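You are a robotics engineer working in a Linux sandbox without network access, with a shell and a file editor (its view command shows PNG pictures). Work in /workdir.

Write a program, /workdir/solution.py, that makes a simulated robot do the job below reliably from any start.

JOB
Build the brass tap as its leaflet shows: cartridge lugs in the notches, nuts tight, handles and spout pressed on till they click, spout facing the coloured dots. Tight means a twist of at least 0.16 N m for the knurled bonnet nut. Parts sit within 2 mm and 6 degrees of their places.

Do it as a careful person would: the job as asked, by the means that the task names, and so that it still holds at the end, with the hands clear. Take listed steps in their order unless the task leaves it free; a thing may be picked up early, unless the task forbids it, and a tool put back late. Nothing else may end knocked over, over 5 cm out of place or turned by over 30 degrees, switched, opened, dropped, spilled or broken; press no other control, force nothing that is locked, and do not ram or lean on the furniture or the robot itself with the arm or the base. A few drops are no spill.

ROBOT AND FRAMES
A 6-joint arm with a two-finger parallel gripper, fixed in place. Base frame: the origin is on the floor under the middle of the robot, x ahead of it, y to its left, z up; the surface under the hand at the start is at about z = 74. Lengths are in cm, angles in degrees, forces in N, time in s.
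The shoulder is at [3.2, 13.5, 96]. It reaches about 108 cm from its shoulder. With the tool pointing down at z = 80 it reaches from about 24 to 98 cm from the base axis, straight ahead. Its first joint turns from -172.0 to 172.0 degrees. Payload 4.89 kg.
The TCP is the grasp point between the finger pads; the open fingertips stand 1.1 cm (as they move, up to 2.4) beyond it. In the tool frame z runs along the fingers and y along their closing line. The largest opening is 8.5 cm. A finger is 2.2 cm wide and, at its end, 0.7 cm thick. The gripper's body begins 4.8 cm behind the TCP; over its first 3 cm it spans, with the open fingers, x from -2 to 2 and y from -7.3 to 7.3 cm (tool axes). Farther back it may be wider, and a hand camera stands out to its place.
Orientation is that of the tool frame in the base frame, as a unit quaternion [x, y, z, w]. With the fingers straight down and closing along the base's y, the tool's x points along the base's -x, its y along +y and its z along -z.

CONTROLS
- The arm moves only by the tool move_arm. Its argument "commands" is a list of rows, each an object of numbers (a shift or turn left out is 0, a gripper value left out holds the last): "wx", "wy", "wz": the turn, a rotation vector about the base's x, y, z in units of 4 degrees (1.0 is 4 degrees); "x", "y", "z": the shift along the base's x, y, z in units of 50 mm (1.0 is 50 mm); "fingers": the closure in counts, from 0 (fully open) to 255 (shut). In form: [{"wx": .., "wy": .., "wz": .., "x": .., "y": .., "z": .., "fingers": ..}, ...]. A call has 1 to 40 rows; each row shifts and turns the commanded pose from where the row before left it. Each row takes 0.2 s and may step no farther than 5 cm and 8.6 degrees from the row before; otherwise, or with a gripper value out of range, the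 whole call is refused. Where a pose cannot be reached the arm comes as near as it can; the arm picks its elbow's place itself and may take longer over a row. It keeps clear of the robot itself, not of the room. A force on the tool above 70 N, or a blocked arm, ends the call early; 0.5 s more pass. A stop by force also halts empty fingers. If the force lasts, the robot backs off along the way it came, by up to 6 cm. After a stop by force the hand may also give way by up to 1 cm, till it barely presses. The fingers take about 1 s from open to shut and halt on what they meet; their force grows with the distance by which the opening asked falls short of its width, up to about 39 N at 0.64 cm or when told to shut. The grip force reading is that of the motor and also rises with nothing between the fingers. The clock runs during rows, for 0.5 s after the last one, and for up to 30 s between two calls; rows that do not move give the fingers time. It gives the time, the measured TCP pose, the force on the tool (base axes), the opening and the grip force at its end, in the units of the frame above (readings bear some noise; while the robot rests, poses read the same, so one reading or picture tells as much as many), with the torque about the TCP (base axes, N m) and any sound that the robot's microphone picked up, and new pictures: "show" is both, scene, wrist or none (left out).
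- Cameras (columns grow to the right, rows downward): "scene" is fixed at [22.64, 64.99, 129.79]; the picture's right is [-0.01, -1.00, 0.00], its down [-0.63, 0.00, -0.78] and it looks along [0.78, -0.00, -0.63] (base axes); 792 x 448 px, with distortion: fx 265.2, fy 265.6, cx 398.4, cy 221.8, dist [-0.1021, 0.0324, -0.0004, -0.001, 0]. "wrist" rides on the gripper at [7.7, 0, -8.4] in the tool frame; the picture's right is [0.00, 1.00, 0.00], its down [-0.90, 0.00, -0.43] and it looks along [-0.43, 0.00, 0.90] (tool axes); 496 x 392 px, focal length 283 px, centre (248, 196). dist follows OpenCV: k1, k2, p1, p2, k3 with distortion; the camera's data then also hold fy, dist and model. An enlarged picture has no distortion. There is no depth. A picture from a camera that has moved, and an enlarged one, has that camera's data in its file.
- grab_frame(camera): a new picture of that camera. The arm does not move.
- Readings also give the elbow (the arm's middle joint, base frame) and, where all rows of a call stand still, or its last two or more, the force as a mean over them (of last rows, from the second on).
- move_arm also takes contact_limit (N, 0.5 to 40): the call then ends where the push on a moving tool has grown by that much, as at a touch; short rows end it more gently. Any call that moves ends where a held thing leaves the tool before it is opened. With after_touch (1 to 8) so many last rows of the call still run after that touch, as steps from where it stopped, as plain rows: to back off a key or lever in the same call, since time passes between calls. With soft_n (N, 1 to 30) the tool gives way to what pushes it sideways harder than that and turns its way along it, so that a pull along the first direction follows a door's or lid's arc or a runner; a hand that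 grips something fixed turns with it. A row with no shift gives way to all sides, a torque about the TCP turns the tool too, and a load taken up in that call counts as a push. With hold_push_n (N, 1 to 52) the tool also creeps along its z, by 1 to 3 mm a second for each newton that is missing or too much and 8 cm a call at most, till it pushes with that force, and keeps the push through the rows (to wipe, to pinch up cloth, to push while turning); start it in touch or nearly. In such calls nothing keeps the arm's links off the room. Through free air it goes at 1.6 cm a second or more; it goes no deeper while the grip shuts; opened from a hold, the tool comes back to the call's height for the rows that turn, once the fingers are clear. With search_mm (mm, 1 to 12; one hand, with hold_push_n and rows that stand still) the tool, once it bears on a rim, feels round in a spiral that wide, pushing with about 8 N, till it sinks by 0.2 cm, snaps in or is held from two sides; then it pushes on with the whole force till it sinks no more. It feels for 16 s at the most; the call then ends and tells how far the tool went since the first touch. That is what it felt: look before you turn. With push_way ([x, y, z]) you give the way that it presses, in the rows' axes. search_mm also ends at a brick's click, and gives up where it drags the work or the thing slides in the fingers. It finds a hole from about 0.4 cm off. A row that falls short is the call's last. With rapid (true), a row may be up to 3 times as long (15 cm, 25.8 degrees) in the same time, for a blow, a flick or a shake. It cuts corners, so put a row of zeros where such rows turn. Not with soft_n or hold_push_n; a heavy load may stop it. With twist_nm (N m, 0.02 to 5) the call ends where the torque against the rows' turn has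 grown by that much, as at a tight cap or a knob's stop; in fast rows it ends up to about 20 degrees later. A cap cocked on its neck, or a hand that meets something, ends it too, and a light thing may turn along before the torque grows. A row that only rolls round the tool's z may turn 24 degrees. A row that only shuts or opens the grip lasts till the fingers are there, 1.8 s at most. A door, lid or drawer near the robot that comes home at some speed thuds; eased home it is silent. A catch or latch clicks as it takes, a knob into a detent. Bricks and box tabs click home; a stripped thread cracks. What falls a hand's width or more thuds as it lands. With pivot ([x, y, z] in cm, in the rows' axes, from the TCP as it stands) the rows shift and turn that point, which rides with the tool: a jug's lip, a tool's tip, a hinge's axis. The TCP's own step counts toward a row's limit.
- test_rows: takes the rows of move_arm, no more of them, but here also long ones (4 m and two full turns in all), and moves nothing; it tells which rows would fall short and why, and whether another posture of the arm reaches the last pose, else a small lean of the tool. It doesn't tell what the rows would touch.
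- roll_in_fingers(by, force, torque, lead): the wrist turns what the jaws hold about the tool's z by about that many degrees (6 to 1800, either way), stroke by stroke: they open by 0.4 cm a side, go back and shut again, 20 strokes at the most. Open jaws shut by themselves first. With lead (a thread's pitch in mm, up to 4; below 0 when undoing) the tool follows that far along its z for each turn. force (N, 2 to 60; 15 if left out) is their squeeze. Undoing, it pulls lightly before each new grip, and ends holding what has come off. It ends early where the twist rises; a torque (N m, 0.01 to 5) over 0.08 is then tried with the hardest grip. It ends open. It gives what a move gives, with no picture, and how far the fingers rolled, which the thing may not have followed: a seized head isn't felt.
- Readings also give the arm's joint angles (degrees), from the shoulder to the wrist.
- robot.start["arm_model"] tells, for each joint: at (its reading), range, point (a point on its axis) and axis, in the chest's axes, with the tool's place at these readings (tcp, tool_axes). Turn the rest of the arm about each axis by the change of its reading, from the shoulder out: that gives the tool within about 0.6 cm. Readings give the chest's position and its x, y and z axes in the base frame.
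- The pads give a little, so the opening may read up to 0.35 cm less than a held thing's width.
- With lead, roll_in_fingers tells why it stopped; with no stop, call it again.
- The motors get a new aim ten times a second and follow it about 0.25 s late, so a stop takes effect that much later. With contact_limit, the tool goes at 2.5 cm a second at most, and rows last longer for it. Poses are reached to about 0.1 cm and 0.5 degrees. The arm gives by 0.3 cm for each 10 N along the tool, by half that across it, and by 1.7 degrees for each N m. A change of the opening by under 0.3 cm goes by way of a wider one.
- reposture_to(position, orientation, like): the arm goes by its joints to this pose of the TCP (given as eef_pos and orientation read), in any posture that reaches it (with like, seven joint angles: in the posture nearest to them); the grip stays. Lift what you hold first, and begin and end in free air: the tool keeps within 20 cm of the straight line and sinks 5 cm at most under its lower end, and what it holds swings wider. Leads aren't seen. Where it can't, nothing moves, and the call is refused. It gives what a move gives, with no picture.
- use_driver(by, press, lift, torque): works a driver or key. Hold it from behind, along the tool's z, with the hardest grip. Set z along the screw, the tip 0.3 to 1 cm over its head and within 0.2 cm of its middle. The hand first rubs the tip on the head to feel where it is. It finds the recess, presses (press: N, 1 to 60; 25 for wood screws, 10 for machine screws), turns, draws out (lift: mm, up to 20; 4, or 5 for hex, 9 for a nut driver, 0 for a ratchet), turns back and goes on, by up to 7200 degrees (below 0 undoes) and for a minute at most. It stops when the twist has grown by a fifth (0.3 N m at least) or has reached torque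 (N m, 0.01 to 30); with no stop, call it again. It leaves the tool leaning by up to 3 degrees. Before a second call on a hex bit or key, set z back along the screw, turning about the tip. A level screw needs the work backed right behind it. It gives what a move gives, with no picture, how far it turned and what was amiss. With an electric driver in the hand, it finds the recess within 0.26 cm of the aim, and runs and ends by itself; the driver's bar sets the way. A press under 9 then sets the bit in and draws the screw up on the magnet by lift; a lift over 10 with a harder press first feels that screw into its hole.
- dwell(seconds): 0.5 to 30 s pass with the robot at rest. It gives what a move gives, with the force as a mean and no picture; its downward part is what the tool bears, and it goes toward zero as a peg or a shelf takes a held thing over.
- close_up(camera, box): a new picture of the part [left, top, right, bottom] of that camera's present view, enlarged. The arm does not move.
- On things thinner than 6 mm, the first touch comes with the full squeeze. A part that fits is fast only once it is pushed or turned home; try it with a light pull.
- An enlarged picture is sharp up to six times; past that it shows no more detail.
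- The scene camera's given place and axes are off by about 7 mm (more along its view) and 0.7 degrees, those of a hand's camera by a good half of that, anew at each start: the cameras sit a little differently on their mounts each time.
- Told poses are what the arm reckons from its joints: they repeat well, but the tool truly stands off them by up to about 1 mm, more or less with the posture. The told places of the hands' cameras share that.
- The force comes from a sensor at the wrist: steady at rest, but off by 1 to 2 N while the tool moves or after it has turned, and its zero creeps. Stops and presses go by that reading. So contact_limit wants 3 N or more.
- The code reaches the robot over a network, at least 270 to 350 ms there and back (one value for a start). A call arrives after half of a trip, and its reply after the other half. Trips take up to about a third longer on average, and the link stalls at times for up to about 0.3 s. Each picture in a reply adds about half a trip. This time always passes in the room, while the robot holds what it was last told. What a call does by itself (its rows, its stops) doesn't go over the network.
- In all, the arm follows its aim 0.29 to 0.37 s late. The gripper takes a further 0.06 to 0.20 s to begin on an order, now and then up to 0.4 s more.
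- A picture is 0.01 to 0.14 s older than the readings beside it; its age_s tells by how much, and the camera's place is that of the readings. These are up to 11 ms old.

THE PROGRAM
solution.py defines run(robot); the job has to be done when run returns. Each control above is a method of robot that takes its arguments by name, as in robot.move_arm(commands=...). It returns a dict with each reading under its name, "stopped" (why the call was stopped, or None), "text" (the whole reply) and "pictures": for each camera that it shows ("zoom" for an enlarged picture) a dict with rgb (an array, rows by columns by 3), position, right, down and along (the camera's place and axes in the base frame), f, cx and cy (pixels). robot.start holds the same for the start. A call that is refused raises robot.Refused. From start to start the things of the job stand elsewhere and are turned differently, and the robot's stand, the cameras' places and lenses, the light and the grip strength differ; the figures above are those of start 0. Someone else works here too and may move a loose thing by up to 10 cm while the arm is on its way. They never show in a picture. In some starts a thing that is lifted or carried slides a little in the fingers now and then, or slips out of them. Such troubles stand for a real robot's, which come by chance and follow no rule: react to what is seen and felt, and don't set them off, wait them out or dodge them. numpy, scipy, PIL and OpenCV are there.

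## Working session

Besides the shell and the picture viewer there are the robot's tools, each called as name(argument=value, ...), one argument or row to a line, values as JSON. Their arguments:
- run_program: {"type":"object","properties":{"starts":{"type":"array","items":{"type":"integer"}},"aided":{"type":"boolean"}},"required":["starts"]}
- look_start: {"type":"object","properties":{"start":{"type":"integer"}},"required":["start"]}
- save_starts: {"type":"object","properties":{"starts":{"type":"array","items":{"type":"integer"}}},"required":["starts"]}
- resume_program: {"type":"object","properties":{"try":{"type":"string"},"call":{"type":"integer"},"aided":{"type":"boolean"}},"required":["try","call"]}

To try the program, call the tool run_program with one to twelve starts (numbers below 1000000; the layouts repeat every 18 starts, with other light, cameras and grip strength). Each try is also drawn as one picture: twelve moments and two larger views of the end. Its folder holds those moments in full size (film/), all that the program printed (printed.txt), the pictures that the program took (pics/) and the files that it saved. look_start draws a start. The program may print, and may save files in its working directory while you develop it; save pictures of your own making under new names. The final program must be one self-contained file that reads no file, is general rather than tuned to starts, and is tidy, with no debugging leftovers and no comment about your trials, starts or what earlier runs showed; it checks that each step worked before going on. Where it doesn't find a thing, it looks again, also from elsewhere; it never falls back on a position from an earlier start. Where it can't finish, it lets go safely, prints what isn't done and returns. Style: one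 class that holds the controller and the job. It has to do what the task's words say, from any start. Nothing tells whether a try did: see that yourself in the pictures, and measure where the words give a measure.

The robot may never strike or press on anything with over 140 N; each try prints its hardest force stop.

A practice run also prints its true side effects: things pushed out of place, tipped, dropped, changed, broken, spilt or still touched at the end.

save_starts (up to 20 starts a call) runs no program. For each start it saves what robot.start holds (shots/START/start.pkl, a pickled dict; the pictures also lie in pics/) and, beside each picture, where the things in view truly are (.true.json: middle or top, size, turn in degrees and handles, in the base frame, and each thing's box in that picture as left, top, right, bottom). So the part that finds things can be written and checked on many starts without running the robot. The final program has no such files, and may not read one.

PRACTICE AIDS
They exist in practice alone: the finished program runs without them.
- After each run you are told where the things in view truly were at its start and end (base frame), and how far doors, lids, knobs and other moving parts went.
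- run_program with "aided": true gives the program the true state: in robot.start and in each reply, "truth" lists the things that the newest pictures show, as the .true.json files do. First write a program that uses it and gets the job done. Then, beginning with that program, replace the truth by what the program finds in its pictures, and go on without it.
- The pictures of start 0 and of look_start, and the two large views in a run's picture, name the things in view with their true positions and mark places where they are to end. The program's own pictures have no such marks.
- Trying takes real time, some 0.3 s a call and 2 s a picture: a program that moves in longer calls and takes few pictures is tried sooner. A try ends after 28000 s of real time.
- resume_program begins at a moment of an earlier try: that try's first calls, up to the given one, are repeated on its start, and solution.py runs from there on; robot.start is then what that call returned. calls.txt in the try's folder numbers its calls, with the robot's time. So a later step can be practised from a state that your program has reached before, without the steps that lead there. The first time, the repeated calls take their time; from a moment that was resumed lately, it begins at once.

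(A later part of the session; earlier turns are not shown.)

```bash
cd /workdir && wc -l src/*.py dev/*.py && cat build.sh
```

```text
  131 src/10_head.py
  107 src/20_shapes.py
  231 src/30_arm.py
  188 src/40_camera.py
  206 src/50_fit.py
  165 src/60_find.py
  196 src/70_handle.py
  197 src/80_job.py
    4 src/90_run.py
   35 dev/collect.py
   80 dev/debug.py
 1540 total
#!/bin/bash
cd /workdir; cat src/*.py > tap.py; cat tap.py "$@" > solution.py; python3 -c "import ast;ast.parse(open('solution.py').read())"
```

```bash
cd /workdir && cat src/10_head.py src/20_shapes.py src/30_arm.py
```

```text
"""Builds the brass bar tap: cartridges, bonnet nuts, handles, collar and spout.

Lengths are in cm and angles in degrees. Poses are 4 x 4 matrices in the robot's base frame.
The tap frame has its origin on the table under the middle post, x pointing away from the
coloured dots and y towards the red one. A part's frame has its origin in the middle of its foot.
"""
import re
from itertools import product
from types import SimpleNamespace as Record

import cv2
import numpy as np
from scipy.optimize import least_squares
from scipy.spatial.transform import Rotation

X, Y, Z = np.eye(3)


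def unit(v):
    return v / (np.linalg.norm(v, axis=-1, keepdims=True) + 1e-12)


def angle(a, b):
    return np.degrees(np.arccos(np.clip(np.sum(unit(a) * unit(b), -1), -1, 1)))


def ramp(values, low, high):
    return np.clip((values - low) / (high - low), 0, 1)


def pose(position=(0, 0, 0), axes=np.eye(3)):
    result = np.eye(4)
    result[:3, :3], result[:3, 3] = axes, position
    return result


def turn(vector):
    return pose(axes=cv2.Rodrigues(np.radians(np.asarray(vector, float)))[0])


def turn_of(matrix):
    return Rotation.from_matrix(matrix[:3, :3]).as_rotvec(degrees=True)


def turn_about(point, vector):
    return pose(point) @ turn(vector) @ pose(-np.asarray(point))


def swing(a, b):
    """The shortest turn that takes direction a to direction b."""
    axis = np.cross(a, b)
    if np.linalg.norm(axis) < 1e-9:
        axis = np.cross(a, (0.6, 0.8, 0.01))
    return unit(axis) * angle(a, b)


def inverse(frame):
    return pose(-frame[:3, 3] @ frame[:3, :3], frame[:3, :3].T)


def apply(frame, points):
    return np.asarray(points, float) @ frame[:3, :3].T + frame[:3, 3]


def ring(angles):
    angles = np.radians(angles)
    return np.stack([np.cos(angles), np.sin(angles), np.zeros_like(angles)], -1)


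def grid(*ranges):
    return np.array(list(product(*ranges)), float)


def box(low, high):
    """A solid is (pose of its middle, half sizes, whether it is round about its z)."""
    low, high = np.array(low, float), np.array(high, float)
    return pose((low + high) / 2), (high - low) / 2, False


def rod(start, end, radius):
    start, end = np.array(start, float), np.array(end, float)
    half = np.array([radius, radius, np.linalg.norm(end - start) / 2])
    return pose((start + end) / 2) @ turn(swing(Z, end - start)), half, True


def placed(frame, solids):
    return [(frame @ middle, half, is_round) for middle, half, is_round in solids]


def distance_to(solids, points):
    """The signed distance from each point to the nearest solid."""
    nearest = np.full(points.shape[:-1], 99.0)
    for middle, half, is_round in solids:
        local = np.abs((points - middle[:3, 3]) @ middle[:3, :3])
        if is_round:
            local[..., 0], local[..., 1] = np.hypot(local[..., 0], local[..., 1]), -99
        local -= half
        outside = np.sqrt((np.maximum(local, 0) ** 2).sum(-1))
        nearest = np.minimum(nearest, outside + np.minimum(local.max(-1), 0))
    return nearest


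# The robot.
MOUNT = pose((7.69, 0, -8.42)) @ turn(-25.5 * Y) @ turn(90 * Z)
FULL_OPENING = 8.52
PAD_HALF, PAD_LENGTH = 1.1, 3.75
SHOULDER = np.array([6.0, 0.0, 96.0])
UPPER_ARM, FOREARM, SIDE_STEP, WRIST_LINK, HAND_LENGTH = 42.5, 39.2, 13.4, 10.0, 24.2

# The tap body and what is fixed around it, in the tap frame.
TABLE_LEVEL = 74.0
BOARD_TOP, BLOCK_TOP, PLATE_TOP, SOCKET_TOP, POST_TOP = 1.17, 5.6, 7.1, 9.75, 10.3
SIDE = {"red": 7.5, "blue": -7.5}
DOTS = {colour: np.array([-4.15, y, 5.66]) for colour, y in SIDE.items()}
DOT_RADIUS = 0.89
TABLE = box((-35.5, -62, -4), (46, 62, 0))
BOARD = box((-9, -37, -1), (21, 37, BOARD_TOP))
BLOCK = box((-5.5, -12.5, 0), (5.5, 12.5, BLOCK_TOP))
BRASS_BODY = [box((-2.5, -7.5, 5), (2.5, 7.5, PLATE_TOP)), rod((0, 0, 7), (0, 0, POST_TOP), 1.48)] + [
    rod((0, y, 5), (0, y, top), radius) for y in SIDE.values() for top, radius in ((PLATE_TOP, 2.5), (SOCKET_TOP, 1.4))]
RESTS = [box((6, 19, 0), (10, 32, 2.2)), box((-5.2, -30.7, 0), (8.1, -29.5, 2.8)),
         box((4.75, -22.7, 0), (8.1, -21.5, 2.8))]
WALLS = [box((46, -90, -50), (60, 150, 150)), box((-90, -75, -50), (60, -62, 150)), box((24, -62, 62), (46, 62, 70))]
LEAFLET_WIDTH, LEAFLET_LENGTH, LEAFLET_LEAN, LEAFLET_DEPTH = 42.0, 29.7, 27.0, 19.3
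CLUTTER_TOP = 7.4
CLUTTER = box((-35.5, -62, 0), (46, 62, CLUTTER_TOP))
ROOM_ON_POSTS = [rod((0, y, PLATE_TOP), (0, y, 14.5), 2.0) for y in (0, *SIDE.values())]
ROOM_FOR_SPOUT = [box((-35.5, -62, 0), (46, 62, 20)), rod((0, 0, 0), (0, 0, 30), 12)]
STATIONS = [(2, -26), (2, 0), (2, 28), (15, 30), (15, 3), (15, -24)]
RESTING_SPOTS = [(-12, 22, 36), (-12, -22, 36), (0, 22, 40)]
OUTER_STATIONS = [(-14, -24), (-14, 0), (-14, 24), (-6, 47), (16, 47), (28, 34), (28, -34), (6, -46)]

# The parts. An outline lists (radius, height, stuff of the surface up to the next corner).
BRASS, PAINT, DARK = range(3)
OUTLINES = {
    "cartridge": [(0, 0, PAINT), (0.97, 0.08, PAINT), (1.01, 0.67, DARK), (1.01, 0.84, PAINT), (1, 2.7, PAINT),
                  (0.74, 2.7, BRASS), (0.75, 4, BRASS), (0.65, 4.12, BRASS), (0.4, 4.1, BRASS), (0.4, 5.49, BRASS),
                  (0.3, 5.6, BRASS), (0, 5.6, BRASS)],
    "nut": [(1.4, 0.05, BRASS), (1.8, 0.03, BRASS), (1.83, 1.2, BRASS), (1.8, 1.41, BRASS), (1.66, 1.6, BRASS),
            (0.81, 1.55, DARK), (0.8, 1.25, BRASS), (1.35, 1.25, BRASS), (1.4, 0.05, BRASS)],
    "handle": [(0, 1.5, DARK), (0.8, 1.5, DARK), (0.88, 0, BRASS), (1.79, 0.02, BRASS), (1.86, 0.16, BRASS),
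               (1.88, 2, BRASS), (1.83, 2.35, PAINT), (1.84, 2.8, PAINT), (1.76, 2.95, PAINT), (0, 3.1, PAINT)],
    "collar": [(1.55, 0.05, BRASS), (2.28, 0, BRASS), (2.3, 0.7, BRASS), (1.85, 2.1, BRASS), (1.56, 2.1, BRASS),
               (1.55, 0.05, BRASS)],
    "spout": [(0, 0, DARK), (0.78, 0, BRASS), (0.9, 0.15, BRASS), (0.9, 0.7, DARK), (0.9, 0.9, BRASS),
              (0.9, 1.5, DARK), (0.9, 1.7, BRASS), (0.9, 2.85, BRASS), (1.72, 2.85, BRASS), (1.72, 3.75, BRASS),
              (0.95, 4.3, BRASS), (0.95, 15.55, None), (0, 15.55, None)],
}
OUTLET = [(0, 0, DARK), (1.07, 0, BRASS), (1.07, 1.7, BRASS), (0.95, 1.7, BRASS), (0.95, 4.15, None), (0, 4.15, None)]
BEND_RADIUS, BEND_HEIGHT, TUBE_RADIUS = 5.0, 15.55, 0.95
LUGS = [box((0.9, -0.2, 2.32), (1.3, 0.2, 2.7)), box((-1.3, -0.2, 2.32), (-0.9, 0.2, 2.7))]
# The cylinders that fill a part: from which height to which, and their radius.
BULK = {"cartridge": [(0, 2.7, 1.01), (2.7, 4.12, 0.75), (4.1, 5.6, 0.4)], "nut": [(0, 1.6, 1.83)],
        "handle": [(0, 3.1, 1.88)], "collar": [(0, 1.2, 2.3), (1.2, 2.1, 2.1)],
        "spout": [(0, BEND_HEIGHT, TUBE_RADIUS), (2.85, 4.2, 1.72)]}
# Where a part is held: its width there, and from which height to which.
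GRIPS = {"cartridge": (1.5, 2.82, 4.08), "nut": (3.66, 0.25, 1.4), "handle": (3.76, 0.7, 2.3),
         "collar": (4.6, 0.18, 0.9), "spout": (1.9, 9.2, 11.6)}
GRIPS_FROM_FOOT = {"cartridge": (2.02, 0.15, 2.1), "nut": (3.66, 0.1, 1.35), "handle": (3.76, 0.2, 2.5),
                   "collar": (4.6, 0.0, 1.85)}
# The heights of a part's foot in the tap frame: where it meets the tap, where it comes to rest, and at the end.
LEVELS = {"cartridge": (SOCKET_TOP, 7.4, 7.1), "nut": (12.7, 9.1, 8.6), "handle": (12.7, 10.42, 10.42),
          "collar": (POST_TOP, 7.1, 7.1), "spout": (POST_TOP, 7.5, 7.5)}
STEPS = [("cartridge", "red"), ("cartridge", "blue"), ("nut", "red"), ("nut", "blue"), ("handle", "red"),
         ("handle", "blue"), ("collar", "middle"), ("spout", "middle")]
PAINTED, CLICKING = ("cartridge", "handle"), ("handle", "spout")
TRIES_PER_STEP = 10
NUT_TORQUE, NUT_PITCH_MM = 0.25, 1.5
CELL = 0.02
PART_TURNS = [turn(heading * Z) @ turn(lean * Y) for lean in range(0, 181, 15)
              for heading in np.linspace(0, 360, max(1, round(20 * np.sin(np.radians(lean)))), endpoint=False)]
SPOUT_TURNS = [turn(heading * Z) @ turn(tip * X + roll * Y) @ turn(side * X) for heading in range(0, 360, 10)
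               for side in (-90, 90) for tip, roll in ((0, 0), (-22, 0), (22, 0), (0, -28), (0, 28))]
SPOUT_TURNS += [turn(heading * Z) for heading in range(0, 360, 10)]


def lathe(outline, frame=np.eye(4), spacing=0.3):
    """Samples a turned piece as rows of creases, barrels and skin.

    A crease is (point, course, length), a barrel (middle, axis, length, radius, flare)
    and a bit of skin (point, normal, area, stuff).
    """
    creases, barrels, skin = [], [], []
    for (r0, h0, stuff), (r1, h1, _) in zip(outline, outline[1:]):
        if stuff is None:
            continue
        length = np.hypot(r1 - r0, h1 - h0)
        count = int(2 * np.pi * r0 / spacing)
        for out in ring(np.arange(count) * 360 / max(count, 1)):
            creases.append([*(out * r0 + h0 * Z), *np.cross(Z, out), 2 * np.pi * r0 / count])
        steps = int(np.ceil(length / spacing))
        for t in (np.arange(steps) + 0.5) / steps:
            r, h = r0 + (r1 - r0) * t, h0 + (h1 - h0) * t
            if h1 - h0 > 0.19:
                barrels.append([0, 0, h, *Z, length / steps, r, (r1 - r0) / (h1 - h0)])
            count = max(int(2 * np.pi * r / spacing / 1.3), 4)
            for out in ring(np.arange(count) * 360 / count):
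                normal = (out * (h1 - h0) - Z * (r1 - r0)) / length
                skin.append([*(out * r + h * Z), *normal, 2 * np.pi * r / count * length / steps, stuff])
    rows = [np.array(creases).reshape(-1, 7), np.array(barrels), np.array(skin)]
    for row in rows:
        row[:, :3], row[:, 3:6] = apply(frame, row[:, :3]), row[:, 3:6] @ frame[:3, :3].T
    return rows


def make_shape(kind):
    """A part's model: what the camera can see of it, and the solids that fill it."""
    outline = OUTLINES[kind]
    pieces = [lathe(outline, spacing=0.45 if kind == "spout" else 0.3)]
    solids = [rod(low * Z, high * Z, radius) for low, high, radius in BULK[kind]]
    if kind == "spout":
        outlet = pose((-2 * BEND_RADIUS, 0, BEND_HEIGHT - OUTLET[-1][1]))
        pieces.append(lathe(OUTLET, outlet, 0.45))
        solids += placed(outlet, [rod(0 * Z, OUTLET[-1][1] * Z, OUTLET[1][0])])
        for bend in np.arange(5, 180, 10.0):
            frame = turn_about((-BEND_RADIUS, 0, BEND_HEIGHT), -bend * Y) @ pose(BEND_HEIGHT * Z)
            pieces.append(lathe([(TUBE_RADIUS, -0.44, BRASS), (TUBE_RADIUS, 0.44, BRASS)], frame, 0.45))
            pieces[-1][0] = np.empty((0, 7))
            if bend % 30 == 15:
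                solids += placed(frame, [rod(-1.55 * Z, 1.55 * Z, TUBE_RADIUS + 0.1)])
    creases, barrels, skin = (np.vstack(rows) for rows in zip(*pieces))
    lugs = lug_faces = np.empty((0, 7))
    if kind == "cartridge":
        solids += LUGS
        flanks = [[x, y, h, *X, 0.1] for x, y, h in product((1.08, 1.16, 1.24), (-0.2, 0.2), (2.32, 2.7))]
        tips = [[1.3, y, h, *Y, 0.1] for y, h in product((-0.1, 0, 0.1), (2.32, 2.7))]
        corners = [[1.3, y, h, *Z, 0.1] for y, h in product((-0.2, 0.2), (2.43, 2.54, 2.65))]
        lugs = np.array(flanks + tips + corners)
        lug_faces = np.array([[1.2, y, 2.7, *Z, 0] for y in (-0.1, 0.1)] + [[1.3, y, 2.54, *X, 0] for y in (-0.1, 0.1)])
        lugs, lug_faces = (np.vstack([rows, rows * (-1, 1, 1, 1, 1, 1, 1)]) for rows in (lugs, lug_faces))
    section = np.zeros((int(17 / CELL), int(2.5 / CELL)), np.uint8)
    cv2.fillPoly(section, [np.round(np.array([corner[:2] for corner in outline]) / CELL).astype(np.int32)], 1)
    hull = np.vstack([creases[:, :3], lugs[:, :3], skin[:, :3]])
    middle = np.array([-BEND_RADIUS, 0, BEND_HEIGHT + 1]) if kind == "spout" else hull[:, 2].max() / 2 * Z
    return Record(creases=creases, lugs=lugs, lug_faces=lug_faces, barrels=barrels, skin=skin, solids=solids,
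                  fins=LUGS if len(lugs) else [],
                  section=cv2.erode(section, np.ones((4, 4), np.uint8)), hull=hull, sparse_skin=hull[::7],
                  height=hull[:, 2].max(), middle=middle, radius=np.linalg.norm(hull - middle, axis=1).max())


class TapBuilder:
    """Finds the parts with the wrist camera and assembles them in the leaflet's order."""

    def __init__(self, robot):
        self.robot = robot
        self.reading_bias = np.zeros(3)
        self.camera_fix = np.eye(4)
        self.tap = None
        self.leaflet = None
        self.shapes = {kind: make_shape(kind) for kind in OUTLINES}
        self.loose = []
        self.fitted = []
        self.unseen = {}
        self.held = None
        self.clicked = False
        self.knocks = 0
        self.take_reading(robot.start)
        self.first_view = self.take_view(robot.start["pictures"]["wrist"], trust=1.0)

    # ------------------------------------------------------------------ the arm

    def take_reading(self, reply):
        self.reply = reply
        self.tool = pose(reply["eef_pos"] + self.reading_bias, Rotation.from_quat(reply["orientation"]).as_matrix())
        self.width = reply["width"]
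        self.force = np.array(reply["ft_force"], float)
        for sound in re.findall("snap|click|pop", str(reply.get("heard"))):
            self.clicked = sound != "pop"
        if self.held and "left the tool" in (reply["stopped"] or ""):
            self.lose_hold()

    def lose_hold(self):
        part, self.held = self.held, None
        part.pose = self.tool @ part.in_hand
        self.lose_track(part)
        raise RuntimeError(f"the {part.kind} left the fingers")

    def lose_track(self, part):
        """Keeps the arm out of the room that a part may stick up into until it has been found again."""
        self.forget(part)
        if part.kind == "spout":
            self.unseen["spout"] = ROOM_FOR_SPOUT
        elif distance_to(placed(self.tap, ROOM_ON_POSTS), part.pose[:3, 3]) < 4:
            self.unseen[part.kind] = ROOM_ON_POSTS

    def send(self, rows, **options):
        """Runs rows of (shift, turn); returns whether they all ran."""
        commands = [dict(zip(("x", "y", "z", "wx", "wy", "wz"), map(float, np.r_[shift / 5, spin / 4])))
                    for shift, spin in rows]
        for first in range(0, len(commands), 40):
            self.take_reading(self.robot.move_arm(commands=commands[first:first + 40], **options))
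            if self.reply["stopped"]:
                return False
        return True

    def follow(self, poses, **options):
        before = [self.tool] + list(poses[:-1])
        return self.send([(b[:3, 3] - a[:3, 3], turn_of(b @ inverse(a))) for a, b in zip(before, poses)], **options)

    def move(self, goal, step=3.5, **options):
        return self.follow(self.line(self.tool, goal, step), **options)

    def approach(self, goal, step):
        """Goes to the goal gently; returns False if something is in the way."""
        return any(self.move(goal, step, contact_limit=6) or np.linalg.norm((goal - self.tool)[:3, 3]) < 0.25
                   for _ in range(2))

    def set_fingers(self, width):
        counts = int(np.clip(round((FULL_OPENING - width) * 30), 0, 255))
        self.take_reading(self.robot.move_arm(commands=[{"fingers": counts}]))

    @staticmethod
    def arm_plane(position, pointing):
        """The wrist's middle, the arm's outward and sideways directions, and the fifth joint's axis."""
        wrist = position - HAND_LENGTH * pointing
        offset = wrist[..., :2] - SHOULDER[:2]
        reach = np.maximum(np.linalg.norm(offset, axis=-1), SIDE_STEP)
        heading = np.degrees(np.arctan2(offset[..., 1], offset[..., 0]) - np.arcsin(SIDE_STEP / reach))
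        outward, sideways = ring(heading), ring(heading + 90)
        return wrist, outward, sideways, unit(np.cross(pointing, sideways))

    def roll_of(self, tools):
        """The last joint's angle at these tool poses."""
        fifth = self.arm_plane(tools[..., :3, 3], tools[..., :3, 2])[3]
        return np.degrees(np.arctan2(np.sum(fifth * tools[..., :3, 1], -1), -np.sum(fifth * tools[..., :3, 0], -1)))

    def tool_at(self, position, pointing, roll):
        back = -self.arm_plane(position, pointing)[3]
        return pose(position, np.stack([back, np.cross(pointing, back), pointing], 1)) @ turn(roll * Z)

    def arm_joints(self, tools):
        """The wrist, the link before it, the forearm's end and the elbow, and whether the arm gets there."""
        wrist, outward, sideways, fifth = self.arm_plane(tools[..., :3, 3], tools[..., :3, 2])
        link = wrist - WRIST_LINK * fifth
        end = link - SIDE_STEP * sideways
        span = np.linalg.norm(end - SHOULDER, axis=-1, keepdims=True)
        along = unit(end - SHOULDER)
        foot = (span ** 2 + UPPER_ARM ** 2 - FOREARM ** 2) / (2 * span)
        elbow = SHOULDER + foot * along + np.sqrt(np.maximum(UPPER_ARM ** 2 - foot ** 2, 0)) * np.cross(along, sideways)
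        reachable = ((span[..., 0] < UPPER_ARM + FOREARM - 0.9) & (np.sum((end - SHOULDER) * outward, -1) > 12)
                     & (span[..., 0] > 20) & (np.abs(self.roll_of(tools)) < 166) & (tools[..., 2, 2] < -0.45))
        return wrist, link, end, elbow, reachable

    def line(self, start, goal, step):
        """Poses along a straight way, with the last joint turning through its own range."""
        rolls = self.roll_of(np.array([start, goal]))
        lean = swing(start[:3, 2], goal[:3, 2])
        length = np.linalg.norm(goal[:3, 3] - start[:3, 3])
        count = int(np.ceil(max(length / step, np.linalg.norm(turn_of(goal @ inverse(start))) / 7.5, 1)))
        while True:
            poses = [self.tool_at(start[:3, 3] * (1 - t) + goal[:3, 3] * t, apply(turn(lean * t), start[:3, 2]),
                                  rolls[0] * (1 - t) + rolls[1] * t) for t in np.arange(1, count + 1) / count]
            widest = max(np.linalg.norm(turn_of(b @ inverse(a))) for a, b in zip([start] + poses, poses))
            if widest < 8.3:
                return poses
            count = int(count * widest / 8) + 1

    # ------------------------------------------------------------------ keeping clear

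    @staticmethod
    def fingertip(width):
        """How far the fingertips stand beyond the grasp point at this opening."""
        return np.sqrt(5.715 ** 2 - (width / 2 - 0.65) ** 2) - 3.285

    def hand_balls(self, width):
        """Balls (x, y, z, radius) in the tool frame that fill the fingers, the gripper and the camera."""
        tip, half = self.fingertip(width), width / 2
        finger = [grid(np.linspace(-PAD_HALF, PAD_HALF, 4), (half, half + 0.75), (tip, tip - 0.8, tip - 1.8), (0,))]
        for out, back, radius in ((0.95, 1.4, 0.6), (1.15, 2.5, 0.75), (1.45, 3.6, 0.9), (2.0, 4.8, 1.1)):
            finger.append(grid((radius - 1.3, 1.3 - radius), (half + out,), (tip - back,), (radius,)))
        finger.append([(0, 2.4 + half * 0.7, -4.6, 1.6), (0, 4.2 + half / 4, -6.6, 2.1), (0, 4.9, -9.2, 2.1)])
        finger = np.vstack(finger)
        body = [(0, -2, -6.8, 2.1), (0, 2, -6.8, 2.1), (0, 0, -10.5, 4), (0, 0, -14, 4), (0, 0, -18, 4.3),
                (-4.4, 0, -8.6, 2.3), (-4.4, 0, -11.5, 2.3), (8.3, 0, -9.6, 2.3), (5.5, 0, -11.3, 1.2)]
        return np.vstack([finger, finger * (1, -1, 1, 1), body])

    def obstacles(self, without=None):
        if self.tap is None:
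            return [box((-200, -200, 0), (200, 200, TABLE_LEVEL + 15))]
        solids = placed(self.tap, [TABLE, BOARD, BLOCK] + BRASS_BODY + RESTS + WALLS) + self.leaflet_solids()
        return solids + self.solids_of(*[part for part in self.loose + self.fitted if part is not without])

    def keep_out(self):
        """The obstacles, and the room in which a loose part may stand unseen."""
        return self.obstacles() + ([] if self.tap is None else placed(self.tap, sum(self.unseen.values(), [CLUTTER])))

    def leaflet_solids(self):
        """The leaflet, or all the room that it may take up while it hasn't been seen."""
        frame, half = (self.tap @ pose(22 * X), 40) if self.leaflet is None else (self.leaflet, LEAFLET_WIDTH / 2 + 0.5)
        prop = [box((0.52 * top, -half, top - 5), (LEAFLET_DEPTH, half, top)) for top in range(5, 26, 5)]
        return placed(frame, prop + placed(turn(LEAFLET_LEAN * Y), [box((-0.3, -half, 0), (0.3, half, LEAFLET_LENGTH))]))

    def solids_of(self, *parts):
        return [solid for part in parts for solid in placed(part.pose, self.shapes[part.kind].solids)]

    def middle_of(self, part):
        return apply(part.pose, self.shapes[part.kind].middle)

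    def clearance(self, tools, solids, width=None, with_load=True):
        """The least gap between the robot and the solids at each tool pose; -9 where it can't be reached."""
        tools = np.asarray(tools).reshape(-1, 4, 4)
        balls = self.hand_balls(self.width if width is None else width)
        if self.held and with_load:
            skin = self.shapes[self.held.kind].sparse_skin
            balls = np.vstack([balls, np.c_[apply(self.held.in_hand, skin), np.zeros(len(skin))]])
        wrist, link, end, elbow, reachable = self.arm_joints(tools)
        arm = [wrist, wrist - 4 * tools[:, :3, 2], (wrist + link) / 2, link, link + (link - wrist) * 0.3,
               (link + end) / 2] + [end + (elbow - end) * t for t in np.arange(0, 0.8, 0.1)]
        points = np.concatenate([balls[:, :3] @ tools[:, :3, :3].transpose(0, 2, 1) + tools[:, None, :3, 3],
                                 np.stack(arm, 1)], 1)
        radii = np.r_[balls[:, 3], np.full(len(arm), 5.0)]
        return np.where(reachable, (distance_to(solids, points) - radii).min(1), -9.0)

    def route(self, goal):
        """The corners of a clear way to the goal, or None."""
        solids = self.keep_out()
        start = self.tool
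        gaps = np.minimum(self.clearance([start, goal], solids), 1.8) - 0.25
        top = max(start[2, 3], goal[2, 3])
        ways = [[goal]]
        for inward, rise in product((0, 6, 14), (0, 3, 6, 10, 15, 21, 28)):
            way = []
            for end in (start, goal):
                position = end[:3, 3] - inward * unit((end[:3, 3] - SHOULDER) * (1, 1, 0))
                position[2] = top + rise
                way.append(pose(position, end[:3, :3]))
            ways.append(way + [goal])
        for way in ways:
            for a, b in zip([start] + way, way):
                poses = np.array(self.line(a, b, 1.2))
                need = np.minimum(1.5, np.minimum(*[gap + 0.12 * np.linalg.norm(poses[:, :3, 3] - end[:3, 3], axis=1)
                                                    for gap, end in zip(gaps, (start, goal))]))
                if np.any(self.clearance(poses, solids) < need):
                    break
            else:
                return [b for a, b in zip([start] + way, way) if not np.allclose(a, b, atol=1e-3)]
        return None

    def travel(self, goal):
        """Goes to the goal round all known things; returns whether it got there."""
        way = self.route(goal)
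        if way is not None and not all(self.move(corner) for corner in way):
            self.knocks += 1
            raise RuntimeError("the arm met something on its way")
        return way is not None

    def withdraw(self, least=3.0):
        """Backs the hand and its load out of the layer of loose parts by the clearest straight way."""
        balls, solids, back = self.hand_balls(self.width), self.obstacles(), -self.tool[:3, 2]
        lowest = np.min(apply(self.tool, balls[:, :3])[:, 2] - balls[:, 3])
        ways = [Z, Z + back, back, back - 0.5 * unit((self.tool[:3, 3] - SHOULDER) * (1, 1, 0))]
        if self.held:
            skin = apply(self.tool @ self.held.in_hand, self.shapes[self.held.kind].hull)
            lowest = min(lowest, skin[:, 2].min())
            if distance_to(placed(self.tap, ROOM_ON_POSTS), skin).min() < 0:
                ways = [Z]
        rise = max(least, self.tap[2, 3] + CLUTTER_TOP + 1 - lowest)
        choices = []
        for (rank, way), extra in product(enumerate(ways), (0, 3, 6)):
            shift = (rise + extra) * way / way[2]
            poses = [pose(t * shift) @ self.tool for t in np.linspace(0.9 / (rise + extra), 1, 14)]
            room = self.clearance(poses[-1], solids, self.width if self.held else FULL_OPENING)[0]
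            choices.append((min(self.clearance(poses, solids).min(), 0.4) + 0.15 * min(room, 2) - 0.1 * rank
                            - 0.01 * extra, shift))
        shift = max(choices, key=lambda choice: choice[0])[1]
        goal = pose(shift) @ self.tool
        if not (self.move(pose(shift * 2.5 / shift[2]) @ self.tool, step=0.9) and self.move(goal, step=2.5)):
            self.knocks += 1
            raise RuntimeError("the arm met something as it backed off")
```

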